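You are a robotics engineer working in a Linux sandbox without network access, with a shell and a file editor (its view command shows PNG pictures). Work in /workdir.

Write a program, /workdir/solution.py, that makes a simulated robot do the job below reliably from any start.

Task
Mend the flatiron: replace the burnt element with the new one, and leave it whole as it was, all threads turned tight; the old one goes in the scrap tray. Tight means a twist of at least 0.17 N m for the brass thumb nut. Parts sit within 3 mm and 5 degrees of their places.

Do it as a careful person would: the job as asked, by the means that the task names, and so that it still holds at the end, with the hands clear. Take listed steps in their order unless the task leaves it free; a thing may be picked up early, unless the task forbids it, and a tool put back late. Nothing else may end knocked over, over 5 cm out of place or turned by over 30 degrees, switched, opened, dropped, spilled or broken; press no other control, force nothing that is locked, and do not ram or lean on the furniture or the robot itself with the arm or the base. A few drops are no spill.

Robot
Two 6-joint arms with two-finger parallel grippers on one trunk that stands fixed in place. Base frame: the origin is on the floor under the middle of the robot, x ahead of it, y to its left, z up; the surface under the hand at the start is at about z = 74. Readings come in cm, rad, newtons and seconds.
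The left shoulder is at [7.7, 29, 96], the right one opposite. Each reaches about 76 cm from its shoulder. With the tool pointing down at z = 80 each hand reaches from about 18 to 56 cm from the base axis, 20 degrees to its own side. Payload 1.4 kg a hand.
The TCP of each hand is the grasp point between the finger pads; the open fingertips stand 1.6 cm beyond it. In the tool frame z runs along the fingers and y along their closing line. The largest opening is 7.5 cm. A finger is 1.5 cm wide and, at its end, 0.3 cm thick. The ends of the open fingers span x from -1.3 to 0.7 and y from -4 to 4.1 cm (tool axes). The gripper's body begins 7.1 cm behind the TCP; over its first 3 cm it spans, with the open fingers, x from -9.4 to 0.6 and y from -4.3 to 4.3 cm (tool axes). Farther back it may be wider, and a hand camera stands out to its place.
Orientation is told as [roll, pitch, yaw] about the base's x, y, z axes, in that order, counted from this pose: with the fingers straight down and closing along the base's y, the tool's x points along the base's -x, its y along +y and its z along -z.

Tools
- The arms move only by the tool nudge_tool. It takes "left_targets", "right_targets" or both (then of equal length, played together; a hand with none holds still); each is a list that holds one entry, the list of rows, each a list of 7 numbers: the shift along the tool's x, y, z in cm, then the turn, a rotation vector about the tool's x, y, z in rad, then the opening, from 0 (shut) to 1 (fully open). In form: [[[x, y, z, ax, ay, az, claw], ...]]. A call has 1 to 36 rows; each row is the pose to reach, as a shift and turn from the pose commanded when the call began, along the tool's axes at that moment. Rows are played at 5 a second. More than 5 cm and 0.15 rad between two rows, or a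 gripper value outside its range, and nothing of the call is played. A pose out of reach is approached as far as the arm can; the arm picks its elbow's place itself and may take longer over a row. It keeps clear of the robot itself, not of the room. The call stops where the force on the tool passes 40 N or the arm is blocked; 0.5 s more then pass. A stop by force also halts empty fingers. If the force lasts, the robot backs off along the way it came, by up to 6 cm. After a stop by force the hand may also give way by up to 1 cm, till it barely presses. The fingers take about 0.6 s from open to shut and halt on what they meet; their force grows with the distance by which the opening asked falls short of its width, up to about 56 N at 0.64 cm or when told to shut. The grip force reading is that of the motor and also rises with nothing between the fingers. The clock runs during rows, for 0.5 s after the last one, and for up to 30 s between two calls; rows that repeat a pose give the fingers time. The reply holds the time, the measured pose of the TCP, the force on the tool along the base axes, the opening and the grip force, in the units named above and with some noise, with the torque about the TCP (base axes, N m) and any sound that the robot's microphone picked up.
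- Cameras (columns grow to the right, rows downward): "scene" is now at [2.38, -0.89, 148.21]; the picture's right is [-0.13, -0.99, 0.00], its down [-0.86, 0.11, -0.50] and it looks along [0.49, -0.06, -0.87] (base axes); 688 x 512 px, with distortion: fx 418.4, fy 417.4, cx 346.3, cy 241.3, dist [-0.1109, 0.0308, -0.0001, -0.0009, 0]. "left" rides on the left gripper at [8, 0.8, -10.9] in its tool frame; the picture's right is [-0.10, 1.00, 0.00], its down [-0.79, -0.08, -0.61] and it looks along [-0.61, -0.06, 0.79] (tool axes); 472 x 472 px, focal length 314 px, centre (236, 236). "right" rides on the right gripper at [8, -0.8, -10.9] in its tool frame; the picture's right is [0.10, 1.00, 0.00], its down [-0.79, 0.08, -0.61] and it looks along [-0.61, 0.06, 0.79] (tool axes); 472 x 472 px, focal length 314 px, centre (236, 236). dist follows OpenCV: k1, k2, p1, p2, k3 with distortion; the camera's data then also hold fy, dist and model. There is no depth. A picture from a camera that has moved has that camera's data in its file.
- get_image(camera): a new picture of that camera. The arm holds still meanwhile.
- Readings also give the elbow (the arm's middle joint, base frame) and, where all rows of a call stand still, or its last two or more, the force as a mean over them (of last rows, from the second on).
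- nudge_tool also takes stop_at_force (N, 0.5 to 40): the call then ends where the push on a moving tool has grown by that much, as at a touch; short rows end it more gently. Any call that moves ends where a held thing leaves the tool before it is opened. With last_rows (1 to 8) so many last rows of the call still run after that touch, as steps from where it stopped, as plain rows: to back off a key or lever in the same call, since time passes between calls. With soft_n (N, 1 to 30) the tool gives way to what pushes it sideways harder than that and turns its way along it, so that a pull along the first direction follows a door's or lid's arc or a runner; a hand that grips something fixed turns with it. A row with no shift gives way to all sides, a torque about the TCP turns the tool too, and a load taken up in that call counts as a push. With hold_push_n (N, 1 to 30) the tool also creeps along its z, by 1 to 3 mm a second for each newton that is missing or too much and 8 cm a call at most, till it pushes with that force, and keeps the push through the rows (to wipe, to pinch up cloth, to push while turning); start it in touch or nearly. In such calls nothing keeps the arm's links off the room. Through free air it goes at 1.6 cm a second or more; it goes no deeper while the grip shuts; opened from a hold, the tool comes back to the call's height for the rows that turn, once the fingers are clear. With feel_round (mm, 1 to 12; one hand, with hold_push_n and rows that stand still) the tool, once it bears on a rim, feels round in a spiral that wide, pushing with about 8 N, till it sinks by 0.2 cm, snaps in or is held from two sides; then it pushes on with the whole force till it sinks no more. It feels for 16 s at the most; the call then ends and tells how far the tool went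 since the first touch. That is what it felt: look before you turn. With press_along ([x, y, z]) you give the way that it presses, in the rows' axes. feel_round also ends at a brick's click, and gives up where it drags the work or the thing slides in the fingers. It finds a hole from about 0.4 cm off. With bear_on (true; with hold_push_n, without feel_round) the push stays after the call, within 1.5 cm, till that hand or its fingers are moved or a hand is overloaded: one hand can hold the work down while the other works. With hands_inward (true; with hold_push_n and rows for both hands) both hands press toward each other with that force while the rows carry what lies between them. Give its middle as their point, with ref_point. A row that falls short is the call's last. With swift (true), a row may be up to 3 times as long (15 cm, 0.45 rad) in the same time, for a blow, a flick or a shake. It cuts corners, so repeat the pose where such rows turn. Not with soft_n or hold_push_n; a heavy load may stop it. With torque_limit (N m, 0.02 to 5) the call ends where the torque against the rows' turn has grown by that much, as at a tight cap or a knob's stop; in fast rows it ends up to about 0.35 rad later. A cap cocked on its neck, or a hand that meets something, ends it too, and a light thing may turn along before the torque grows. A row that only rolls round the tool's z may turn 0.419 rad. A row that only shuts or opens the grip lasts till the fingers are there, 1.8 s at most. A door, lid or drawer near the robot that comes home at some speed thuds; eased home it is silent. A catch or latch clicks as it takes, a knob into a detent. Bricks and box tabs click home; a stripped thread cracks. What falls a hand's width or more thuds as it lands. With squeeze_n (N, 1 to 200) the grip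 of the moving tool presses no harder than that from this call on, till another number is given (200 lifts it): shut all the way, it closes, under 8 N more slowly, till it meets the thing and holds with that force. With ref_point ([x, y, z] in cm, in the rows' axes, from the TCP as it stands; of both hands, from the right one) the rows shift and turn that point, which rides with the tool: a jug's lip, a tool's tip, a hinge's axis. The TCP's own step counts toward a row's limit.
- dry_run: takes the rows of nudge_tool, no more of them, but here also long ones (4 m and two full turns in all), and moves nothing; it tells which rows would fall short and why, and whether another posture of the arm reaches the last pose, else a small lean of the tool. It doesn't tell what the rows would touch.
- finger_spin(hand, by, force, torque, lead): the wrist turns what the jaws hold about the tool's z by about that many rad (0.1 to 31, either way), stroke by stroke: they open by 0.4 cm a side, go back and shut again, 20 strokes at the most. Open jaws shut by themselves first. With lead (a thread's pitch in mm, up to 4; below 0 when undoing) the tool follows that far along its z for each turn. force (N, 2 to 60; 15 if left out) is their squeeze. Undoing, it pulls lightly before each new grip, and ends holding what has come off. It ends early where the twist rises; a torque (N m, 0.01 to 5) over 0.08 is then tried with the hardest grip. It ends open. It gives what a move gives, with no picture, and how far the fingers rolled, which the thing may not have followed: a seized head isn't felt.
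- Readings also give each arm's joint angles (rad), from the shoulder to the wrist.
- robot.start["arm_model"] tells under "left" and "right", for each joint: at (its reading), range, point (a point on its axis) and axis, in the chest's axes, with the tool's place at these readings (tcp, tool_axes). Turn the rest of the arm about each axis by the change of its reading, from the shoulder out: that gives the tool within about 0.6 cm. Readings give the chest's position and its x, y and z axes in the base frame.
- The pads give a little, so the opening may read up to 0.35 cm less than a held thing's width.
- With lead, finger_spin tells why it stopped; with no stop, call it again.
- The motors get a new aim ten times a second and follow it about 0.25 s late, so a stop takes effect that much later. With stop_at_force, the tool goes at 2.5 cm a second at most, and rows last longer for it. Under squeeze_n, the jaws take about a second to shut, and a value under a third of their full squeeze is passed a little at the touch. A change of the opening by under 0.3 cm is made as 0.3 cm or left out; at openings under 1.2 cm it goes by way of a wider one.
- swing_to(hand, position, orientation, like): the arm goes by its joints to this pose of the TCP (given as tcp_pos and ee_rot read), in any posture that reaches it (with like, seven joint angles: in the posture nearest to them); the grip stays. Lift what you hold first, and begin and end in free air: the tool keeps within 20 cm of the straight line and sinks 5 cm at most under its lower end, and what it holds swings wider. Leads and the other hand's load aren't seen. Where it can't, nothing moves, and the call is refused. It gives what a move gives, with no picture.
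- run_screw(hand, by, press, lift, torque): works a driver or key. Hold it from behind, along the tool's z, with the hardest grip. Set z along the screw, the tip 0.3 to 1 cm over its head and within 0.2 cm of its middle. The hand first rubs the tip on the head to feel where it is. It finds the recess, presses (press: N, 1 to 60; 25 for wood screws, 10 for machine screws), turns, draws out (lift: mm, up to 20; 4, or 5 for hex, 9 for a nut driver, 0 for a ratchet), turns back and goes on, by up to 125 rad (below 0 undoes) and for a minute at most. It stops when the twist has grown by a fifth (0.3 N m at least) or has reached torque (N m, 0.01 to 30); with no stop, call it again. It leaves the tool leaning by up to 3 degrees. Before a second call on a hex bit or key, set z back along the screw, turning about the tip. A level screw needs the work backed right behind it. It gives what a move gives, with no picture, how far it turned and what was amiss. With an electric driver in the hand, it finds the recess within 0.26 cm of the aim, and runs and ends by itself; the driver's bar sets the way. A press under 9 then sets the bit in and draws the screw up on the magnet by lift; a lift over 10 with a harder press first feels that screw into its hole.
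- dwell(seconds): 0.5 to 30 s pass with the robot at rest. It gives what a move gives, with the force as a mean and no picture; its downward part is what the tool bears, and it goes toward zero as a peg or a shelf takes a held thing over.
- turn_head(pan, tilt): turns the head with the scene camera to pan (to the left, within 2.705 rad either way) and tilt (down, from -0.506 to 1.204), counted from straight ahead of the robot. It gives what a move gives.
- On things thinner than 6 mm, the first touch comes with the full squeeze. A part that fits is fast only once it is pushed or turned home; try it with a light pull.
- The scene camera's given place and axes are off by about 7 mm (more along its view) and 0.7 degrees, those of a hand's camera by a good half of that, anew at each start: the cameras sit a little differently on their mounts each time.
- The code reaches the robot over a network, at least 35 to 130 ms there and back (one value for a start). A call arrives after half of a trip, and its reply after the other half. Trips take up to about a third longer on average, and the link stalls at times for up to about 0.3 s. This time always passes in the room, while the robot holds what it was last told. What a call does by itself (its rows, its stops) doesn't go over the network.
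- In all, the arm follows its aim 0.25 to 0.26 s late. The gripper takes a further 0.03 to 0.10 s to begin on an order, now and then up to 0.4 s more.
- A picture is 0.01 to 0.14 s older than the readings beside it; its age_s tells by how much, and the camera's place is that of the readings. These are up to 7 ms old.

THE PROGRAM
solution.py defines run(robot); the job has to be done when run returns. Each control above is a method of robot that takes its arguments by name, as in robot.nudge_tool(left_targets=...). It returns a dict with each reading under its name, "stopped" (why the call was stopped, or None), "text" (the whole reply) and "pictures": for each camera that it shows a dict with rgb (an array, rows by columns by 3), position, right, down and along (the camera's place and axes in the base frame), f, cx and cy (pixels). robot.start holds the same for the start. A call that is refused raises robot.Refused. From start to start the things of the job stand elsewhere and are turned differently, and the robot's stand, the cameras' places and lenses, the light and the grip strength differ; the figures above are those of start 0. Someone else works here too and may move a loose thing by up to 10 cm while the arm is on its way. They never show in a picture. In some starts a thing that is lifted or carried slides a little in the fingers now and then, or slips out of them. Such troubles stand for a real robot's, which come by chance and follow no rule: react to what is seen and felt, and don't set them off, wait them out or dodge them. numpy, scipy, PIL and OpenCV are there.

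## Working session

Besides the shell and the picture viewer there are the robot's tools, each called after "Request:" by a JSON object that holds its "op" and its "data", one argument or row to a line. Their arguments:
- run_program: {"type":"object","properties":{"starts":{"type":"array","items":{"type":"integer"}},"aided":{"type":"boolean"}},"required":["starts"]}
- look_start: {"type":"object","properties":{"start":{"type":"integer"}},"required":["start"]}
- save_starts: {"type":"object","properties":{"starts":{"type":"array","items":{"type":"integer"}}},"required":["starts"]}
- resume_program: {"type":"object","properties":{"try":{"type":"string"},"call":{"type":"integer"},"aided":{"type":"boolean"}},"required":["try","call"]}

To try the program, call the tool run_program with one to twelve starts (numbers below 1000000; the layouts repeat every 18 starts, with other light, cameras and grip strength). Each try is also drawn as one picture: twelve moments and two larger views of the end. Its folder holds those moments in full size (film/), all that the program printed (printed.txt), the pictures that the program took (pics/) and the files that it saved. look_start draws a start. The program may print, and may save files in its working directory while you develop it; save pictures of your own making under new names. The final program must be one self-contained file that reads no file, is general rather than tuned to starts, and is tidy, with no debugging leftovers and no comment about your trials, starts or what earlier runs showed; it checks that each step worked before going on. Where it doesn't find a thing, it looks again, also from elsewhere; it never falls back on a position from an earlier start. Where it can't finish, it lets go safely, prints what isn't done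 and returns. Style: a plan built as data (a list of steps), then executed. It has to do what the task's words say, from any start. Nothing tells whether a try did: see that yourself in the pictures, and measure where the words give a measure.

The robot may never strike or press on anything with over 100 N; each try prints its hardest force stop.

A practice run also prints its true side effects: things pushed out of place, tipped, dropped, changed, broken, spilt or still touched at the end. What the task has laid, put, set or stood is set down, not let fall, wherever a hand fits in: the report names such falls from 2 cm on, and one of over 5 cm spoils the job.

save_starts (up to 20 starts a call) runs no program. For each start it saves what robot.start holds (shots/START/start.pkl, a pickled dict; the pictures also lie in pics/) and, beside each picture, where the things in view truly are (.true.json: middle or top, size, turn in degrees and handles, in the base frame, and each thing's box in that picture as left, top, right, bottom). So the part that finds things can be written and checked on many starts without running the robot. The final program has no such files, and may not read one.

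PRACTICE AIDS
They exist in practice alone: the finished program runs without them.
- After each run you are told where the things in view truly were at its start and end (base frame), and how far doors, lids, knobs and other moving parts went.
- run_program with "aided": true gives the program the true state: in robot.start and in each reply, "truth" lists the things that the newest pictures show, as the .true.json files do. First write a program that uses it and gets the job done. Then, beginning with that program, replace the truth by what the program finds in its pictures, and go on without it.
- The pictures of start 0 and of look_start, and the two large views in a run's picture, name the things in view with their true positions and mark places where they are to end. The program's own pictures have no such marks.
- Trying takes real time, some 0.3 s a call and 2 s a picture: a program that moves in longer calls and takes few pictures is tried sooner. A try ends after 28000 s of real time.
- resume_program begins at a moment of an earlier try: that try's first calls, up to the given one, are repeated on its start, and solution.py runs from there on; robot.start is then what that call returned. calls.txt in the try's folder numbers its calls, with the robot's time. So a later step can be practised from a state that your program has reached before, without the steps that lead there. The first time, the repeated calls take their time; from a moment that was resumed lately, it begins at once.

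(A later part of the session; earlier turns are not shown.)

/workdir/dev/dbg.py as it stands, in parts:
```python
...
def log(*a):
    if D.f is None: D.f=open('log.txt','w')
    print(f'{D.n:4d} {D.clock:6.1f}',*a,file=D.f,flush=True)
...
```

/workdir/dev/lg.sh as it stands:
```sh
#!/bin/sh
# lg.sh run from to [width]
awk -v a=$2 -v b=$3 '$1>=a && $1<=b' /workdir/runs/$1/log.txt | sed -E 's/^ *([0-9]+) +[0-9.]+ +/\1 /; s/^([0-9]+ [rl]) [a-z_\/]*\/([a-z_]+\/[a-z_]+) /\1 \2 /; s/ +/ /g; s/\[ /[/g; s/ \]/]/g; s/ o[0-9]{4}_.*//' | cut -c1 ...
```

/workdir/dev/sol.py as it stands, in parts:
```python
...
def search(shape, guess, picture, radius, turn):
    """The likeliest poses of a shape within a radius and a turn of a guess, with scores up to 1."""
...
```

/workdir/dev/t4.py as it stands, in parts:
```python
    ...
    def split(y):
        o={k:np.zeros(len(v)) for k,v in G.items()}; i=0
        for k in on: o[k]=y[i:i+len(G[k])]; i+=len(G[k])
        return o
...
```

```bash
cd /workdir; sh dev/lg.sh 025_start124 852 930 210 | grep -v -E " T (chrome|red|black|burnt|scrap|iron rep|new|thermo)" | cut -c1-180 | head -120
```

```text
852 r screw_on/turn_tight 1 [29.27 -33.78 87.67 y-148.4 t[1. -1.6]] lag [0.1 -0.05 1.16][-0.9 -0.6 3.2] F [0.7, -0.8, 9.7] tw 0.3 g 2.4 52.2
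853 r screw_on/turn_tight 2 [29.25 -33.80 87.73 y-148.3 t[1.1 -1.7]] lag [-0.02 -0.02 0.06][-0.1 -0.1 0.1] F [2.2, -2.0, 2.1] tw -0.02 g 2.4 52.3
853 TIGHT front nut True
853 T soleplate [29.9, -30.1, 80.9] -91.0 0 [74.9, 86.9]
853 T brass thumb nut [40.3, -36.5, 75.7] 38.0 0 [74.9, 76.5]
853 T brass thumb nut [29.8, -33.9, 86.3] -30.0 0 [85.5, 87.1]
854 r screw_on/set_fingers 1 [29.25 -33.77 87.72 y-148.3 t[1.1 -1.7]] lag [-0.02 0. 0.05][-0.1 -0.1 0.1] F [0.2, -0.1, 0.4] tw -0.03 g 3.81 0.0
855 r glide/steer 3 [28.94 -33.75 89.63 y-148.2 t[0.3 -1.7]] lag [-0.33 0.03 -0.29][-0. 0.7 0.2] F [-0.2, -0.6, -0.2] tw 0.02 g 3.81 0.0
856 r glide/steer 3 [29.46 -33.74 92.28 y-148.5 t[1.4 -1.7]] lag [-0.12 0.06 -0.23][-0. 0.5 -0.] F [-0.1, -0.3, -0.9] tw 0.03 g 3.81 0.1
856 STEP 22 tighten the rear nut 2482
856 TAKE right rear nut 1.6 0 2.5
857 r travel/swing 9 [39.19 -36.41 81.74 y-99.7 t[-0.2 -0.1]] lag [-0.33 0.25 0.05][-0.2 0.2 -0.1] F [0.4, 0.1, -0.8] tw -0.05 g 3.81 0.0
858 r glance/snapshot 1 [39.20 -36.40 81.74 y-99.6 t[-0.2 0.]] lag [-0.32 0.26 0.04][-0. 0.2 0.] F [0.5, 0.5, -0.1] tw 0.0 g 3.81 0.1
859 SEE rear nut True [39.73 -36.65 75.05 y-9.6 t[0. -0.1]] d [0.22 0. 0.][-0. -0. -0.] score [0.81 0.53 0.49] share [0.97 0.39 0.97 0.97 0.97] view [1. 1. 1. 1. 1.] 0.0s
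859 T brass thumb nut [40.3, -36.5, 75.7] 38.0 0 [74.9, 76.5]
859 T brass thumb nut [29.8, -33.9, 86.3] -30.0 0 [85.5, 87.1]
860 r glide/steer 1 [39.62 -36.56 81.56 y-99.6 t[-0.1 0.]] lag [-0.27 0.32 -0.05][-0.1 0.2 0.1] F [-0.9, 1.4, -0.6] tw -0.01 g 3.81 0.1
861 r glide/steer 3 [39.91 -36.60 79.62 y-99.6 t[0.2 -0.]] lag [-0.04 0.34 0.18][-0.2 -0.1 0.1] F [-0.1, -0.9, 1.5] tw 0.02 g 3.81 0.0
862 r glide/steer 3 [39.82 -36.69 77.21 y-99.6 t[0.2 -0.]] lag [0.05 0.3 0.2][-0.3 -0.3 0.1] F [-0.5, -0.6, 0.0] tw -0.02 g 3.81 0.1
863 r grip/set_fingers 1 [39.70 -36.75 77.06 y-99.8 t[-0.2 0.2]] lag [-0.07 0.24 0.05][-0.1 0.1 -0.2] F [-0.1, 0.7, 0.7] tw 0.06 g 2.35 40.8
864 r take/lift 1 [39.62 -36.74 77.06 y-99.8 t[-0.4 0.2]] lag [-0.07 0.01 -0.3][0. 0.1 -0.] F [1.9, -0.1, -0.4] tw 0.03 g 2.35 40.5
865 r glide/steer 2 [39.38 -36.71 78.44 y-99.8 t[-0.7 0.3]] lag [-0.35 0.04 -0.42][0.1 0.6 -0.1] F [0.4, -0.9, -0.8] tw 0.0 g 2.35 41.4
866 r glide/steer 2 [39.69 -36.75 80.02 y-100.0 t[-0.2 0.2]] lag [-0.35 0.05 -0.46][0.1 0.5 -0.2] F [-0.3, 0.6, -0.6] tw 0.0 g 2.35 41.2
867 GRASP rear nut d [0.04 0.03 0.01][0. 0.1 0.] nom [-0.06 0.03 -0.13][0.3 0.2 -0.2] share [0.7 0.64 0.54 0.68 0.51 0.39 0.22 0.15 0.32 0.68 0.51 0.41 0.71 0.65 0.51 0.16 0.21 0.2
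867 T brass thumb nut [40.4, -36.5, 78.7] 36.0 1 [77.8, 79.5]
867 T brass thumb nut [29.8, -33.9, 86.3] -30.0 0 [85.5, 87.1]
868 TEXT ['stopped in row 8 (right hand): the held thing left the tool; the commanded pose is now the measured one']
868 TROUBLE the right arm was stopped: stopped in row 8 (right hand): the held thing left the tool; the commanded pose is now the measured one
868 r travel/swing 15 [35.27 -31.61 90.83 y-134.2 t[0.1 0.3]] lag [0. 0. 0.][0. 0. 0.] F [-0.5, -0.7, -0.9] tw 0.0 g 0.0 40.1
868 RECOVER
868 T soleplate [29.9, -30.1, 80.9] -91.0 0 [74.9, 86.9]
868 T brass thumb nut [36.6, -31.0, 75.9] 15.0 39 [74.3, 77.6]
868 T brass thumb nut [29.8, -33.9, 86.3] -30.0 0 [85.5, 87.1]
869 r recover/free_hand 2 [35.25 -31.60 90.83 y-134.1 t[0.2 0.3]] lag [-0.01 0.01 0.][0. -0. 0.1] F [-0.2, 0.3, -0.7] tw 0.0 g 0.0 40.3
870 r free_hand/set_fingers 1 [35.26 -31.60 90.83 y-134.1 t[0.2 0.3]] lag [-0. 0.01 0.][0. -0. 0.1] F [0.0, 0.0, 0.5] tw -0.06 g 1.3 0.0
871 r travel/swing 12 [27.04 -41.84 99.76 y152.0 t[8.5 -4.2]] lag [0.04 0.16 -0.24][0.3 0.1 0.7] F [-0.1, -0.2, 1.0] tw -0.01 g 1.3 0.1
874 r travel/swing 10 [37.57 -30.72 83.55 y-156.4 t[-2.8 -19.4]] lag [-0.36 -0.08 0.11][0.2 0. -0.4] F [-0.2, 0.6, 0.5] tw -0.02 g 1.3 0.0
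875 r views/snapshot 1 [37.56 -30.71 83.55 y-156.4 t[-2.8 -19.4]] lag [-0.37 -0.07 0.11][0.2 0. -0.4] F [-0.8, 0.1, 0.9] tw -0.01 g 1.3 0.0
877 r travel/swing 7 [41.80 -31.81 83.94 y-130.9 t[-11. 10.7]] lag [-0.01 0.18 -0.03][-0.4 -0.6 0.] F [-1.0, 0.1, -0.5] tw 0.01 g 1.3 0.0
878 r views/snapshot 1 [41.80 -31.82 83.95 y-130.9 t[-11. 10.7]] lag [-0.01 0.17 -0.02][-0.4 -0.6 0.] F [-0.3, 0.5, 0.2] tw 0.0 g 1.3 0.2
880 r travel/swing 6 [37.77 -34.51 83.54 y-158.6 t[10.7 26.6]] lag [0.15 0.12 -0.17][-0.1 0.3 0.5] F [1.3, 0.2, -0.1] tw -0.01 g 1.3 0.1
881 r views/snapshot 1 [37.60 -34.49 83.46 y-158.7 t[10.6 26.5]] lag [-0.02 0.13 -0.25][-0.2 0.5 0.4] F [0.9, 0.0, -0.1] tw -0.02 g 1.3 0.1
882 NUT rear nut False [35.9 -30.98 75.98] tilt 40.0 [0.83 0.41 0.71] other 0.53
882 T brass thumb nut [36.6, -31.0, 75.9] 15.0 39 [74.3, 77.6]
882 T brass thumb nut [29.8, -33.9, 86.3] -30.0 0 [85.5, 87.1]
883 r travel/swing 10 [27.01 -41.81 99.74 y152.2 t[8.4 -4.3]] lag [0.01 0.19 -0.26][0.2 0.2 0.9] F [-0.4, -0.9, -1.3] tw 0.02 g 1.3 0.1
884 SEE rear nut True [34.06 -39.47 74.90 y-43.9 t[-0. 0.]] d [-1.22 -7.94 0.][-0. -0. -0.] score [0.65 0.49 0.49] share [0.7 0.45 0.75 0.1 0.68] view [1. 1. 1. 1. 1.] 0.1s
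884 T brass thumb nut [36.6, -31.0, 75.9] 15.0 39 [74.3, 77.6]
884 T brass thumb nut [29.8, -33.9, 86.3] -30.0 0 [85.5, 87.1]
885 r travel/swing 9 [37.13 -36.79 82.16 y-165.6 t[-4.3 -21.4]] lag [-0.18 -0.06 -0.16][0.4 0.1 -0.7] F [-1.5, -1.1, -0.2] tw -0.03 g 1.3 0.0
886 r views/snapshot 1 [37.12 -36.78 82.17 y-165.6 t[-4.3 -21.4]] lag [-0.19 -0.05 -0.15][0.4 0.1 -0.7] F [-0.6, 0.2, 0.1] tw -0.01 g 1.3 0.2
888 r travel/swing 6 [36.79 -39.34 82.25 y-155.1 t[-10.4 6.7]] lag [0.01 0.06 0.1][-0.5 -0.2 0.3] F [-1.0, 0.1, -0.1] tw 0.01 g 1.3 0.1
889 r views/snapshot 1 [36.78 -39.35 82.24 y-155.1 t[-10.4 6.7]] lag [0. 0.05 0.09][-0.5 -0.2 0.3] F [-0.5, 0.5, 0.5] tw -0.01 g 1.3 0.1
891 r travel/swing 9 [39.01 -36.64 84.96 y-104.1 t[-13.2 2.1]] lag [-0.23 -0.16 -0.33][0.3 0.5 -0.6] F [0.2, 0.8, 0.6] tw 0.03 g 1.3 0.1
892 r views/snapshot 1 [39.01 -36.63 84.95 y-104.1 t[-13.2 2.1]] lag [-0.23 -0.15 -0.34][0.3 0.5 -0.6] F [0.2, 0.4, -0.7] tw -0.04 g 1.3 0.1
893 NUT rear nut False [31.71 -39.41 75.94] tilt 90.0 [0.26 0.35 0.28] other 0.19
893 T brass thumb nut [36.6, -31.0, 75.9] 15.0 39 [74.3, 77.6]
893 T brass thumb nut [29.8, -33.9, 86.3] -30.0 0 [85.5, 87.1]
894 r travel/swing 4 [36.31 -36.69 90.45 y-97.8 t[2.3 -2.3]] lag [0.03 -0.04 -0.13][0.3 0.3 -0.2] F [1.6, -0.4, 0.8] tw -0.02 g 1.3 0.1
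895 r views/snapshot 1 [36.20 -36.67 90.33 y-97.9 t[2. -2.3]] lag [-0.09 -0.02 -0.25][0.4 0.6 -0.3] F [0.1, 0.6, 0.1] tw 0.02 g 1.3 0.0
897 r travel/swing 6 [30.70 -42.09 103.61 y-122.2 t[21.5 0.2]] lag [0.08 0.1 -0.1][-0.3 0.1 0.4] F [0.0, 0.0, -0.3] tw -0.03 g 1.3 0.0
898 r views/snapshot 1 [30.70 -42.09 103.62 y-122.2 t[21.5 0.2]] lag [0.08 0.1 -0.09][-0.3 0.1 0.4] F [0.3, 1.3, -1.2] tw 0.01 g 1.3 0.1
900 r travel/swing 5 [29.80 -32.25 99.29 y-120.6 t[2.9 -7.5]] lag [0.06 0.09 -0.11][0.2 -0.2 0.] F [0.1, 0.0, 0.7] tw -0.02 g 1.3 0.1
901 r views/snapshot 1 [29.80 -32.23 99.28 y-120.6 t[2.9 -7.5]] lag [0.06 0.11 -0.12][0.2 -0.2 0.] F [-0.1, -0.4, -0.2] tw 0.0 g 1.3 0.1
902 SEE rear nut True [36.18 -31.31 74.90 y-43.9 t[-0. -0.]] d [0.9 0.22 0.][0. -0. 0.] score [0.51 0.48 0.42] share [0.45 0.67 0.33 0.64 0.72] view [1. 0.93 1. 0.96 0.93] 0.1s
902 T brass thumb nut [36.6, -31.0, 75.9] 15.0 39 [74.3, 77.6]
902 T brass thumb nut [29.8, -33.9, 86.3] -30.0 0 [85.5, 87.1]
903 r travel/swing 7 [35.79 -26.54 86.25 y-85.4 t[0.7 -5.6]] lag [0.04 0.14 0.24][-0. -0.6 -0.6] F [1.0, 1.5, -0.1] tw -0.05 g 1.3 0.0
904 r views/snapshot 1 [35.77 -26.52 86.23 y-85.3 t[0.7 -5.6]] lag [0.02 0.16 0.22][-0. -0.5 -0.5] F [-0.8, 0.3, 0.4] tw -0.01 g 1.3 0.1
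906 r travel/swing 11 [39.11 -34.68 86.67 y-143.7 t[23. 13.4]] lag [-0.07 0.12 -0.15][-0.3 0.3 0.4] F [2.1, -0.4, 0.6] tw 0.02 g 1.3 0.1
907 r views/snapshot 1 [39.07 -34.68 86.65 y-143.7 t[23. 13.4]] lag [-0.11 0.12 -0.17][-0.3 0.3 0.4] F [1.0, -1.2, 0.8] tw 0.03 g 1.3 0.1
909 r travel/swing 7 [38.48 -27.24 84.71 y-154.5 t[3.1 -17.8]] lag [-0.06 -0.12 0.][0.5 0.1 0.2] F [-1.0, -0.4, 0.6] tw 0.0 g 1.3 0.0
910 r views/snapshot 1 [38.56 -27.16 84.76 y-154.5 t[3.3 -17.8]] lag [0.02 -0.04 0.05][0.5 -0.1 0.1] F [-1.0, -1.7, -0.3] tw 0.02 g 1.3 0.1
911 NUT rear nut True [35.99 -30.98 75.91] tilt 40.0 [0.88 0.82 0.89] other 0.57
911 T brass thumb nut [36.6, -31.0, 75.9] 15.0 39 [74.3, 77.6]
911 T brass thumb nut [29.8, -33.9, 86.3] -30.0 0 [85.5, 87.1]
911 TAKE right rear nut 3.1 0.72 -0.9
912 r travel/swing 17 [36.04 -30.72 84.34 y91.9 t[-0.7 1.]] lag [0.05 0.07 -0.04][-0.2 0.7 0.8] F [0.6, -0.4, -0.9] tw 0.03 g 3.81 0.1
913 r look_down_on/travel 2 [36.06 -30.69 81.85 y91.7 t[0.2 1.1]] lag [0.07 0.1 0.18][-0.1 -0.2 0.5] F [0.4, 0.1, 1.1] tw 0.02 g 3.81 0.0
914 r views/travel 2 [35.80 -30.72 84.11 y91.5 t[-0.3 1.2]] lag [-0.18 0.07 -0.27][0. 0.3 0.4] F [-0.3, 0.1, -0.5] tw 0.02 g 3.81 0.1
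915 r travel/swing 4 [38.88 -33.84 83.93 y104.1 t[-4.9 -0.1]] lag [0.01 0.1 0.03][-0. -0.2 0.1] F [-1.4, -0.2, -0.8] tw 0.0 g 3.81 0.0
916 r views/snapshot 1 [38.90 -33.86 83.94 y104.1 t[-4.8 -0.]] lag [0.03 0.08 0.04][0. -0.3 0.] F [-0.9, 0.7, -0.2] tw 0.0 g 3.81 0.0
918 r travel/swing 9 [38.34 -37.70 82.96 y154.2 t[0.4 9.1]] lag [0.02 0.06 0.02][-0.3 -0.3 0.2] F [0.0, -0.3, 0.6] tw -0.04 g 3.81 0.0
919 r views/snapshot 1 [38.33 -37.70 82.96 y154.2 t[0.3 9.1]] lag [0.01 0.06 0.02][-0.2 -0.2 0.2] F [-0.8, -0.3, 0.4] tw -0.02 g 3.81 0.0
921 r travel/swing 17 [39.69 -28.32 81.30 y-95.1 t[-19.4 -7.5]] lag [0.1 0.03 0.05][0.1 -0.1 -0.8] F [-0.5, 0.4, -0.4] tw 0.01 g 3.81 0.0
922 r views/snapshot 1 [39.69 -28.32 81.30 y-95.1 t[-19.4 -7.5]] lag [0.1 0.03 0.05][0.1 -0.1 -0.8] F [-1.3, 0.7, -0.1] tw 0.02 g 3.81 0.0
923 NUT rear nut True [35.98 -30.91 75.83] tilt 40.0 [0.82 0.72 0.68] other 0.63
923 T brass thumb nut [36.6, -31.0, 75.9] 15.0 39 [74.3, 77.6]
923 T brass thumb nut [29.8, -33.9, 86.3] -30.0 0 [85.5, 87.1]
924 r travel/swing 23 [35.94 -30.54 87.59 y106.7 t[-0.9 1.6]] lag [0.02 0.18 -0.29][0.5 0.5 0.6] F [1.5, 0.2, 1.1] tw 0.03 g 3.81 0.1
925 r look_down_on/travel 4 [36.14 -30.64 81.94 y106.6 t[-0.2 1.4]] lag [0.21 0.07 0.34][0.3 -0.1 0.4] F [0.6, -0.2, 0.2] tw 0.0 g 3.81 0.1
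926 r glide/steer 1 [35.83 -30.68 81.51 y106.3 t[-0.2 1.1]] lag [0.12 0.11 0.26][0.3 -0.2 0.6] F [1.3, 0.6, 0.6] tw 0.04 g 3.81 0.0
927 r glide/steer 3 [35.83 -30.73 80.67 y106.0 t[-0. 0.9]] lag [0.07 0.08 1.63][0.1 -0.4 0.4] F [-1.5, -1.2, 11.2] tw 0.01 g 3.81 0.8
928 r glide/steer 4 [35.73 -30.67 80.19 y105.9 t[-1.3 2.5]] lag [-0.12 0.12 4.6][1.4 0.6 0.2] F [-3.4, -4.0, 34.1] tw 0.08 g 3.85 1.8
928 TROUBLE the right hand is held up
928 RECOVER
928 T soleplate [29.9, -30.1, 80.9] -91.0 0 [74.9, 86.9]
928 T brass thumb nut [36.6, -31.0, 75.9] 15.0 39 [74.3, 77.6]
928 T brass thumb nut [29.8, -33.9, 86.3] -30.0 0 [85.5, 87.1]
929 r withdraw/travel 7 [35.80 -30.66 87.65 y105.7 t[-0.8 1.7]] lag [-0.06 0.13 -0.21][0.6 0.1 0.] F [-1.0, -0.6, -0.1] tw 0.01 g 3.81 0.0
930 r travel/swing 9 [27.07 -41.90 99.77 y151.4 t[8.4 -4.6]] lag [0.07 0.1 -0.23][0.1 0.1 0.1] F [1.3, -0.5, 0.3] tw -0.01 g 3.81 0.0
```

```bash
cd /workdir; cat dev/slips.py; python dev/slips.py 2>&1 | tail -50 | cut -c1-200
```

```text
import re,glob
for f in sorted(glob.glob('/workdir/runs/02[0-9]_start*/log.txt')+glob.glob('/workdir/runs/01[789]_start*/log.txt')):
    L=open(f).read().split('\n')
    for i,l in enumerate(L):
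        if ' STEP ' in l: step=' '.join(l.split()[4:-1])
        if 'TROUBLE' in l and ('left the tool' in l or 'slipped' in l):
            w=L[i+1].split()+["-"]*9; nxt=next((x for x in L[i+2:] if ' STEP ' in x or ' END ' in x),'')
            print(f.split('/')[-2],step.ljust(28),w[3][-34:].ljust(34),w[7] if len(w)>7 else '','->',' '.join(nxt.split()[2:7]))
018_start4 bring the iron within reach  n/carry/move/set_down/travel/swing 93.64 -> STEP 6 undo the front
018_start4 take off the handle          out/take_off/take/lift/glide/steer 87.00 -> STEP 9 take off the
018_start4 take off the knob            -                                  - -> STEP 10 take off the
018_start8 take off the plate           out/take_off/take/lift/glide/steer 81.12 -> STEP 12 take off the
018_start9 take off the cover           out/take_off/take/lift/glide/steer 82.89 -> STEP 11 take off the
019_start17 put the iron back            n/carry/move/take/lift/glide/steer 91.49 -> STEP 23 inspect the iron
019_start3 tighten the front nut        rry_out/screw_on/stroke/turn_wrist 87.55 -> STEP 20 tighten the rear
019_start3 tighten the rear nut         rry_out/screw_on/stroke/turn_wrist 87.62 -> STEP 21 scrap the burnt
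019_start4 tighten the rear nut         rry_out/screw_on/stroke/turn_wrist 87.65 -> STEP 21 scrap the burnt
019_start7 tighten the front nut        rry_out/screw_on/stroke/turn_wrist 87.78 -> STEP 20 tighten the rear
020_start48 take off the handle          out/take_off/take/lift/glide/steer 90.12 -> STEP 9 take off the
020_start48 take off the cover           out/take_off/take/lift/glide/steer 83.55 -> STEP 11 take off the
020_start48 tighten the front nut        d_on/sight_seat/hover/travel/swing 88.66 -> STEP 20 tighten the rear
020_start51 take off the handle          out/take_off/take/lift/glide/steer 88.01 -> STEP 9 take off the
021_start55 lay the nut over             move/take/lift/glide/steer         79.90 -> STEP 22 tighten the front
022_start77 put the iron back            n/carry/move/set_down/travel/swing 90.82 -> STEP 23 inspect the iron
022_start84 take off the handle          take_off/take/lift/glide/steer     90.16 -> STEP 9 take off the
022_start84 put on the plate             thread_on/take/lift/glide/steer    80.23 -> STEP 16 put on the
022_start89 put on the cover             d_on/sight_seat/hover/travel/swing 95.34 -> STEP 25 let go safely
023_start91 undo the front nut           /take_off/unscrew/lift/glide/steer 91.39 -> STEP 26 let go safely
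023_start92 put on the new element       -                                  - -> STEP 14 free the plate
023_start92 put on the new element       carry_out/recover/free_hand        81.11 -> STEP 14 free the plate
025_start110 take off the handle          take_off/take/lift/glide/steer     90.26 -> STEP 9 take off the
025_start110 tighten the front nut        rry_out/screw_on/stroke/turn_wrist 88.26 -> STEP 22 tighten the rear
025_start113 put on the plate             thread_on/take/lift/glide/steer    82.62 -> STEP 16 take out the
025_start121 take off the cover           take_off/take/lift/glide/steer     89.17 -> STEP 11 take off the
025_start124 tighten the rear nut         ad_on/hover_over_seat/travel/swing 90.83 -> STEP 27 let go safely
```

```bash
cd /workdir; cat dev/src/30_vision.py; ls runs/022_start89 | head -20; ls runs/022_start89/film; grep -n -A14 "left the tool" runs/022_start89/log.txt | cut -c1-170 | head -30
```

```text
# ------------------------------------------------------------------------------------ vision

class Picture:
    """A camera's picture with the camera's pose; `free` marks what the gripper doesn't hide."""

    def __init__(self, data, eye=None):
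        self.rgb = cv2.GaussianBlur(np.asarray(data["rgb"], np.float32), (0, 0), 0.6)
        self.focal = vec(data["f"], data.get("fy", data["f"]))
        self.centre = vec(data["cx"], data["cy"]) - 0.5
        self.dist = data.get("dist", np.zeros(5))
        self.given = self.given_pose(data)
        self.eye = self.given if eye is None else eye
        self.free = np.pad(np.ones(np.array(self.rgb.shape[:2]) - 6, np.uint8), 3)

    @staticmethod
    def given_pose(data):
        axes = np.array([data["right"], data["down"], data["along"]]).T
        return pose(data["position"], Rotation.from_matrix(axes).as_rotvec())

    def project(self, points):
        local = (points - self.eye[:3, 3]) @ self.eye[:3, :3]
        x, y = np.moveaxis(local[..., :2] / np.maximum(local[..., 2:], 0.5), -1, 0)
        k1, k2, p1, p2, k3 = self.dist
        r2 = np.minimum(x * x + y * y, 2)
        radial = 1 + r2 * (k1 + r2 * (k2 + r2 * k3))
        bent = [x * radial + 2 * p1 * x * y + p2 * (r2 + 2 * x * x),
                y * radial + 2 * p2 * x * y + p1 * (r2 + 2 * y * y)]
        return np.stack(bent, -1) * self.focal + self.centre

    def blank(self, points):
        """Leave out the part of the picture that the hull of these points covers."""
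        hull = cv2.convexHull(self.project(points).round().astype(np.int32))
        cv2.fillConvexPoly(self.free, hull, 0)
        cv2.polylines(self.free, [hull], True, 0, 5)

    def sample(self, pixels, image=None):
        grid = np.array(pixels, np.float32, ndmin=3)
        values = cv2.remap(self.rgb if image is None else image, grid, None, cv2.INTER_LINEAR,
                           borderMode=cv2.BORDER_REPLICATE)
        return values if np.ndim(pixels) == 3 else values[0]

    def shows(self, points):
        return self.sample(self.project(points), self.free) > 0

    def brightness(self):
        return np.median(self.rgb.max(-1)[self.free > 0])

    def nearest_edges(self, points, tangents, reach):
        """Seek an edge across each tangent: its pixel, its normal and its clearness from 0 to 1."""
        pixels = self.project(points)
        along = unit(self.project(points + 0.01 * tangents) - pixels)
        across = along[:, ::-1] * [1, -1]
        offsets = np.arange(-np.ceil(reach) - 1.5, np.ceil(reach) + 1.6, 0.5)
        line = pixels[:, None] + offsets[:, None] * across[:, None]
        colour = sum(self.sample(line + k * along[:, None]) for k in (-1, 0, 1)) / 3
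        slope = np.linalg.norm(colour[:, 2:] - colour[:, :-2], axis=2)
        contrast = (slope / (colour[:, 1:-1].mean(2) + 40))[:, 1:-1]
        before, here, after = slope[:, :-2], slope[:, 1:-1], slope[:, 2:]
        offsets = offsets[2:-2]
        merit = ((here >= before) & (here > after)) * contrast / (contrast + 0.3)
        best = np.arange(len(points)), np.argmax(merit * np.exp(-(offsets / reach) ** 2), axis=1)
        finer = 0.25 * (after - before)[best] / np.maximum((2 * here - before - after)[best], 1e-6)
        clear = (merit[best] > 0) * np.clip((contrast[best] - 0.025) / 0.06, 0, 1)
        return pixels + (offsets[best[1]] + np.clip(finer, -0.5, 0.5))[:, None] * across, across, clear


def shade_map(rgb, shade, usual):
    """How well colours suit a shade, from 0 to 1; `usual` is the picture's middle brightness."""
    bright = rgb.max(-1) / usual
    vivid = (rgb.max(-1) - rgb.min(-1)) / (rgb.max(-1) + 8)
    red = (0.6 - (rgb[..., 1] + 5) / (rgb[..., 0] + 5)) / 0.1
    grey = (0.36 - vivid) / 0.1
    terms = {"red": [red], "brass": [(vivid - 0.55) / 0.12, 1.5 - red], "grey": [grey], "dark": [(0.6 - bright) / 0.2],
             "slate": [grey, (1 - bright) / 0.2], "dull": [(0.9 - bright) / 0.2, 1 - red],
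             "wood": [(vivid - 0.25) / 0.1, 1 - red, (bright - 0.6) / 0.3]}[shade]
    return np.clip(np.min(terms, axis=0), 0, 1)


def plan_view(picture, middle, half, cell):
    """A level plane as seen from above: its colours, and its edges as complex numbers at twice their angle."""
    x, y = np.meshgrid(*[np.arange(-half, half + 1) * cell] * 2)
    points = middle + np.stack([x, y, 0 * x], -1)
    pixels_per_cell = picture.focal[0] * cell / np.linalg.norm(middle - picture.eye[:3, 3])
    rgb = picture.sample(picture.project(points), cv2.GaussianBlur(picture.rgb, (0, 0), 0.45 * pixels_per_cell))
    free = cv2.erode(picture.shows(points).astype(np.uint8), np.ones((3, 3), np.uint8))
    slope = (cv2.Sobel(rgb, -1, 1, 0) + 1j * cv2.Sobel(rgb, -1, 0, 1)) / 4
    edges = (slope ** 2).sum(-1) / (rgb.mean(-1) + 40) ** 2
    return rgb, (free * edges / (np.abs(edges) + 0.02)).astype(np.complex64), free


def search(shape, guess, picture, radius, turn):
    """The likeliest poses of a shape within a radius and a turn of a guess, with scores up to 1."""
    size = max(np.linalg.norm(prism.outline, axis=1).max() for prism in shape)
    cell = max(size / 45, 0.08, np.linalg.norm(guess[:3, 3] - picture.eye[:3, 3]) / picture.focal[0])
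    shifts, margin = int(radius / cell) + 1, int(size / cell) + 2
    view = functools.cache(lambda z: plan_view(picture, guess[:3, 3] + [0, 0, z], shifts + margin, cell))
    shades = functools.cache(lambda z, shade: shade_map(view(z)[0], shade, picture.brightness()) * view(z)[2])

    def window(image, spot):
        column, row = np.round(spot[:2] / cell).astype(int) + margin
        return image[row:row + 2 * shifts + 1, column:column + 2 * shifts + 1]

    found = []
    for yaw in yaw_of(guess) + np.linspace(-turn, turn, 2 * int(np.ceil(turn * size / cell / 1.5)) + 1):
        eye, turned = point(inverse(flat(*guess[:3, 3], yaw)) @ picture.eye), flat(yaw=yaw)
        points, tangents = contour(shape, eye)
        chosen = np.flatnonzero(tangents[:, 2] == 0)[::1 + len(points) // 130]
        outline = sum(window(view(spot[2])[1], spot) * -complex(x, -y) ** 2
                      for spot, (x, y, _) in zip(apply(turned, points[chosen]), apply(turned, tangents[chosen])))
        faces = [window(shades(prism.top, prism.shade), spot) for prism in shape if prism.shade
                 for spot in apply(turned, prism.face()[~hidden(shape, prism.face(), eye)])]
        score = 0.7 * outline.real / len(chosen) + 0.3 * sum(faces) / max(len(faces), 1)
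        for _ in range(3):
            row, column = np.unravel_index(score.argmax(), score.shape)
            place = guess[:3, 3] + cell * vec(column - shifts, row - shifts, 0)
            found.append((score[row, column], flat(*place, yaw)))
            score[max(row - 4, 0):row + 5, max(column - 4, 0):column + 5] = -1
    best = []
    for score, T in sorted(found, key=lambda entry: -entry[0]):
        if all(np.linalg.norm(step_between(T, other) * np.repeat([1, size], 3)) > 4 * cell for _, other in best):
            best.append((score, T))
        if len(best) == 3:
            break
    return best


def fit(shape, guess, pictures, spread, reaches=(6, 4, 3, 2, 2, 1.5), start=None):
    """Draw a shape onto the edges in pictures; `spread` is how far each freedom may be off the guess.

    Gives the pose, the share of the edge points in view that lie on an edge, and the share in view.
    """
    T = guess if start is None else start
    prior = 1 / np.array(spread, float) ** 2
    for reach in reaches:
        slopes, misses, clear, in_view = [], [], [], []
        for picture in pictures:
            points, tangents = contour(shape, point(inverse(T) @ picture.eye))
            shown = picture.shows(apply(T, points))
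            in_view.extend(shown)
            if shown.any():
                points, tangents = points[shown], tangents[shown]
                edges, across, clearness = picture.nearest_edges(apply(T, points), tangents @ T[:3, :3].T, reach)
                moved = picture.project(apply(T @ pose(*np.split(1e-4 * np.eye(7, 6), 2, axis=1)), points))
                miss = ((edges - moved) * across).sum(-1)
                slopes.append((miss[6] - miss[:6]).T / 1e-4)
                misses.append(miss[6])
                clear.append(clearness)
        if not misses:
            return T, 0., 0.
        J, miss, clear = np.vstack(slopes), np.concatenate(misses), np.concatenate(clear)
        off, step = step_between(np.eye(4), inverse(guess) @ T), np.zeros(6)
        for scale in (0.6, 0.4, 0.3):
            weight = clear / (1 + ((miss - J @ step) / (scale * reach)) ** 2)
            step = np.linalg.solve(J.T * weight @ J + np.diag(prior), J.T @ (weight * miss) - prior * off)
        T = T @ pose(step[:3], step[3:])
    return T, np.mean(clear * (np.abs(miss - J @ step) < 1.2)), np.mean(in_view)
calls.txt
film
film.png
log.txt
o0005_see_board.jpg
o0005_see_new_element.jpg
o0005_see_soleplate.jpg
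o0005_see_tray.jpg
o0086_see_soleplate.jpg
o0088_see_board.jpg
o0088_see_new_element.jpg
o0088_see_soleplate.jpg
o0088_see_tray.jpg
o0094_see_new_element.jpg
o0097_see_soleplate.jpg
o0107_grasp_soleplate.jpg
o0109_grasp_soleplate.jpg
o0119_see_soleplate.jpg
o0125_see_soleplate.jpg
o0128_see_soleplate.jpg
00_0s.png
01_37s.png
02_74s.png
03_120s.png
04_187s.png
05_261s.png
06_364s.png
07_503s.png
08_691s.png
09_781s.png
10_888s.png
11_991s.png
718: 541  725.6    TEXT ['stopped in row 7 (right hand): the held thing left the tool; the commanded pose is now the measured one']
719: 541  725.6 TROUBLE the right arm was stopped: stopped in row 7 (right hand): the held thing left the tool; the commanded pose is now the measured one
720- 541  725.6    r hread_on/sight_seat/hover/travel/swing 8 [39.68 -27.08 95.34 y-119.5 t[1.2 1. ]] lag [0. 0. 0.][0. 0. 0.] F [-0.3, 0.1, -0.4] tw 0.0 g 1.28 0.0
721- 541  725.6 RECOVER
722- 541  725.6       T soleplate [39.1, -25.9, 80.9] -120.0 0 [74.9, 86.9]
723- 541  725.6       T new element [39.2, -25.8, 76.6] -121.0 0 [75.7, 77.6]
724- 541  725.6       T pressure plate [38.6, -26.7, 76.8] -121.0 0 [76.0, 77.6]
725- 541  725.6       T chrome cover [38.7, -33.4, 80.7] -105.0 55 [71.6, 89.9]
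726- 541  725.6       T red heat knob [51.5, -30.7, 75.5] -87.0 0 [74.9, 76.2]
727- 541  725.6       T black iron handle [47.4, -38.2, 77.5] -178.0 0 [74.9, 80.1]
728- 541  725.6       T brass thumb nut [38.7, -0.2, 75.7] -117.0 0 [74.9, 76.5]
729- 541  725.6       T brass thumb nut [53.8, -23.2, 75.7] -140.0 0 [74.9, 76.5]
730- 541  725.6       T burnt element [45.7, -51.6, 75.8] -25.0 0 [74.9, 76.8]
731- 541  725.6       T scrap None -91.0 None None
732- 541  725.6       T iron repair board [51.8, -17.1, 74.8] -91.0 0 [74.0, 75.7]
733- 542  726.4    r arry_out/recover/free_hand/set_fingers 1 [39.69 -27.09 95.35 y-119.5 t[1.1 0.9]] lag [ 0.01 -0.02  0.01][-0.1  0.1 -0.1] F [0.0, -0.3, 0.1] tw -0.01 
```

```bash
cd /workdir; cat > dev/t38.py <<'EOF'
import re,glob,numpy as np
rows=[]
pat=re.compile(r'\[\s*(-?[\d.]+)\s+(-?[\d.]+)\s+(-?[\d.]+) y.*lag \[\s*(-?[\d.]+)\s+(-?[\d.]+)\s+(-?[\d.]+)\s*\]')
for f in sorted(glob.glob('/workdir/runs/025_start*/log.txt')):
    L=[l for l in open(f) if ' lag ' in l]
    for a,b in zip(L,L[1:]):
        if 'reach_for/glide' in a and 'grip/set_fingers' in b:
            A,B=(np.array(pat.search(x).groups(),float) for x in (a,b))
            rows.append([*A[3:],*(B[:3]-A[:3])])
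R=np.array(rows); print(len(R)); np.set_printoptions(precision=2,suppress=True)
print('lag before',R[:,:3].mean(0),R[:,:3].std(0)); print('move',R[:,3:].mean(0),R[:,3:].std(0), np.percentile(R[:,5],[1,10,50,90,99]))
print([np.polyfit(R[:,k],R[:,3+k],1) for k in range(3)])
EOF
python dev/t38.py; for p in knob plate cover handle "front nut" "new element"; do echo $p; grep -h -A0 "GRASP $p" runs/025_start*/log.txt | sed -E 's/.*nom \[([^]]*)\].*/\1/' | awk '{n++; s+=$3; q+=$3*$3} END{print n, s/n, sqrt(q/n-s*s/n/n)}'; done
```

```text
200
lag before [0.1  0.01 0.23] [0.13 0.14 0.2 ]
move [-0.04 -0.01 -0.08] [0.06 0.04 0.07] [-0.24 -0.17 -0.08  0.    0.07]
[array([-0.18, -0.03]), array([-0.13, -0.01]), array([-0.06, -0.07])]
knob
425 -0.0517176 0.0883129
plate
113 0.099469 0.111338
cover
95 -0.0436842 0.0817062
handle
77 -0.028961 0.110519
front nut
83 -0.0446988 0.0669353
new element
83 -0.0301205 0.0979119
```

```bash
cd /workdir; cat > dev/t39.py <<'EOF'
import re,glob,numpy as np,collections
D=collections.defaultdict(list)
for f in sorted(glob.glob('/workdir/runs/02[2-5]_start*/log.txt')):
    for l in open(f):
        m=re.search(r'SITS (.+?) (True|False) \[(.*?)\]\[(.*?)\] ([\d.]+)',l)
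        if m: D[m[1],m[2]].append((float(m[5]),np.linalg.norm(np.array(m[3].split(),float)),f.split('/')[-2]))
np.set_printoptions(precision=2,suppress=True,linewidth=200)
for k,v in sorted(D.items()):
    print(k,len(v),'share',np.sort([x[0] for x in v])[:8],'off',np.sort([x[1] for x in v])[-6:], sorted({x[2][2:] for x in v}) if k[1]=='False' else '')
EOF
python dev/t39.py
```

```text
('cover', 'True') 41 share [0.69 0.72 0.73 0.74 0.75 0.75 0.76 0.76] off [0.09 0.09 0.1  0.11 0.13 0.14] 
('front nut', 'False') 7 share [0.28 0.31 0.33 0.33 0.36 0.41 0.42] off [0.12 0.13 0.17 0.17 0.17 0.36] ['3_start91']
('front nut', 'True') 17 share [0.75 0.78 0.78 0.79 0.81 0.83 0.84 0.85] off [0.09 0.1  0.16 0.17 0.18 0.24] 
('handle', 'True') 38 share [0.83 0.87 0.88 0.88 0.88 0.89 0.89 0.9 ] off [0.11 0.12 0.13 0.13 0.18 0.25] 
('knob', 'False') 27 share [0.16 0.16 0.17 0.18 0.18 0.18 0.2  0.2 ] off [0.43 0.44 0.45 0.46 0.53 0.96] ['3_start104', '3_start105', '3_start107', '3_start90', '3_start93', '3_start95', '3_start97', '3_start98', '5_start110']
('knob', 'True') 38 share [0.74 0.78 0.8  0.83 0.84 0.85 0.85 0.86] off [0.27 0.27 0.3  0.32 0.36 0.37] 
('new element', 'True') 29 share [0.68 0.74 0.78 0.84 0.85 0.86 0.87 0.88] off [0.12 0.12 0.13 0.15 0.2  0.25] 
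('plate', 'True') 29 share [0.93 0.94 0.94 0.95 0.95 0.95 0.96 0.96] off [0.23 0.24 0.24 0.24 0.26 0.29] 
('rear nut', 'False') 2 share [0.3  0.44] off [0.11 0.21] ['5_start110']
('rear nut', 'True') 17 share [0.79 0.8  0.84 0.85 0.87 0.87 0.88 0.9 ] off [0.1  0.1  0.12 0.17 0.2  0.22] 
('thermostat', 'False') 2 share [0.85 1.  ] off [0.4  0.49] ['5_start110', '5_start118']
('thermostat', 'True') 61 share [0.49 0.69 0.74 0.74 0.81 0.83 0.84 0.84] off [0.25 0.25 0.27 0.28 0.3  0.35] 
```

```bash
cd /workdir; cat dev/ed.py; cat dev/src/10_geometry.py | sed -n 1,90p; cat dev/x_tumble.py; cat dev/mk.py
```

```text
import glob
def sub(f,a,b,n=1):
    f=glob.glob(f'/workdir/dev/src/{f}*')[0] if not f.startswith(('dev','/')) else f
    s=open(f).read(); assert a in s,(f,a); open(f,'w').write(s.replace(a,b,n))


# ---------------------------------------------------------------------------------- geometry

def vec(*values):
    return np.array(values, float)


def unit(v):
    return v / (np.linalg.norm(v, axis=-1, keepdims=True) + 1e-12)


def wrap(angle):
    return (angle + np.pi) % (2 * np.pi) - np.pi


def pose(position=(0, 0, 0), turn=(0, 0, 0)):
    position, turn = np.broadcast_arrays(np.array(position, float), np.array(turn, float))
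    T = np.tile(np.eye(4), position.shape[:-1] + (1, 1))
    T[..., :3, :3] = Rotation.from_rotvec(turn.reshape(-1, 3).copy()).as_matrix().reshape(turn.shape + (3,))
    T[..., :3, 3] = position
    return T


def flat(x=0., y=0., z=0., yaw=0.):
    x, y, z, yaw = np.broadcast_arrays(x, y, z, yaw)
    return pose(np.stack([x, y, z], -1), np.stack([0 * yaw, 0 * yaw, yaw], -1))


def inverse(T):
    return np.linalg.inv(T)


def apply(T, points):
    return np.asarray(points, float) @ np.swapaxes(T[..., :3, :3], -1, -2) + T[..., None, :3, 3]


def point(T, x=0., y=0., z=0.):
    return T[..., :3, :] @ vec(x, y, z, 1)


def yaw_of(T):
    return np.arctan2(T[..., 1, 0], T[..., 0, 0])


def tilt_of(T):
    return np.arccos(np.clip(T[..., 2, 2], -1, 1))


def upright(T):
    return tilt_of(T) < 0.35


def level(T, z):
    """The upright pose at height z that has the place and the heading of T."""
    return flat(T[0, 3], T[1, 3], z, yaw_of(T))


def raised(T, dz):
    return flat(z=dz) @ T


def step_between(A, B):
    return np.r_[B[:3, 3] - A[:3, 3], Rotation.from_matrix(B[:3, :3] @ A[:3, :3].T).as_rotvec()]


def stepped(T, step):
    """T shifted along the base axes and turned about its own origin."""
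    result = pose(turn=step[3:]) @ T
    result[:3, 3] = T[:3, 3] + step[:3]
    return result


def line(A, B, stride):
    """Poses on the straight way from A, left out, to B."""
    step = step_between(A, B)
    count = int(max(np.linalg.norm(step[:3]) / stride, np.linalg.norm(step[3:]) / 0.12)) + 1
    return [stepped(A, step * (k + 1) / count) for k in range(count)]


def apart(A, B):
    return np.linalg.norm(A[..., :2, 3] - B[..., :2, 3], axis=-1)


def downward(x, y, z, yaw=0., pitch=0., roll=0.):
    """A tool pose with the fingers down; at zero yaw the hand's camera is on the -x side."""
    return flat(x, y, z, yaw) @ pose(turn=(0, pitch, 0)) @ pose(turn=(roll, 0, 0)) @ np.diag([-1., 1, -1, 1])

def tumble(bench):
    n='front nut'; k=1+int(abs(bench.robot.start['left_tcp_pos'][0]*100))%3; log('TUMBLE',k)
    try:
        for now in range(k):
            spots = free_spots(bench, n)
            ease = np.min([grip_eases(bench, n, spots @ lie) for lie in NUT_LIES[[now, now + 1]]], axis=0).max(0)
            carry(bench, n, spots[np.argmax(ease - 0.02 * apart(spots, bench.spots[n]))] @ NUT_LIES[now + 1], NUT_LIES[now])
    except Trouble: recover(bench)
    log('TUMBLED'); bench.places[n]=level(bench.places[n],FLOOR)@flat(1.5,1); bench.lost=bench.right,n
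def tumble_once(bench):
    if not getattr(D,'tumbled',0): D.tumbled=1; tumble(bench)
    recover(bench)
PLAN[19:22]=[PLAN[20],PLAN[21],("lay the nut over",tumble_once),PLAN[19]]
TITLES=[s[0] for s in PLAN]+["let go safely"]
# python dev/mk.py [stop=K] [fail=N] [resume=run:step]  -> solution.py with dev layer
import sys,os,pickle,base64
o=dict(a.split('=') for a in sys.argv[1:]); os.system('sh /workdir/dev/build.sh'); R=None
if 'resume' in o:
    run,k=o['resume'].split(':'); st=pickle.load(open(f'runs/{run}/state{k}.pkl','rb')); start=pickle.load(open(f'runs/{o.get("base",run)}/start.pkl','rb'))
    for c in start['pictures'].values(): c['rgb']=c['rgb'].shape
    R=base64.b64encode(pickle.dumps((int(k),st,start))); print('resume call',st['n'])
open('solution.py','w').write(open('dev/sol.py').read()+f'\nSTOP={o.get("stop")}; MAXFAIL={o.get("fail",99)}; RESUME={R}\n'+open('dev/dbg.py').read()+(open(o['extra']).read() if 'extra' in o else ''))
```

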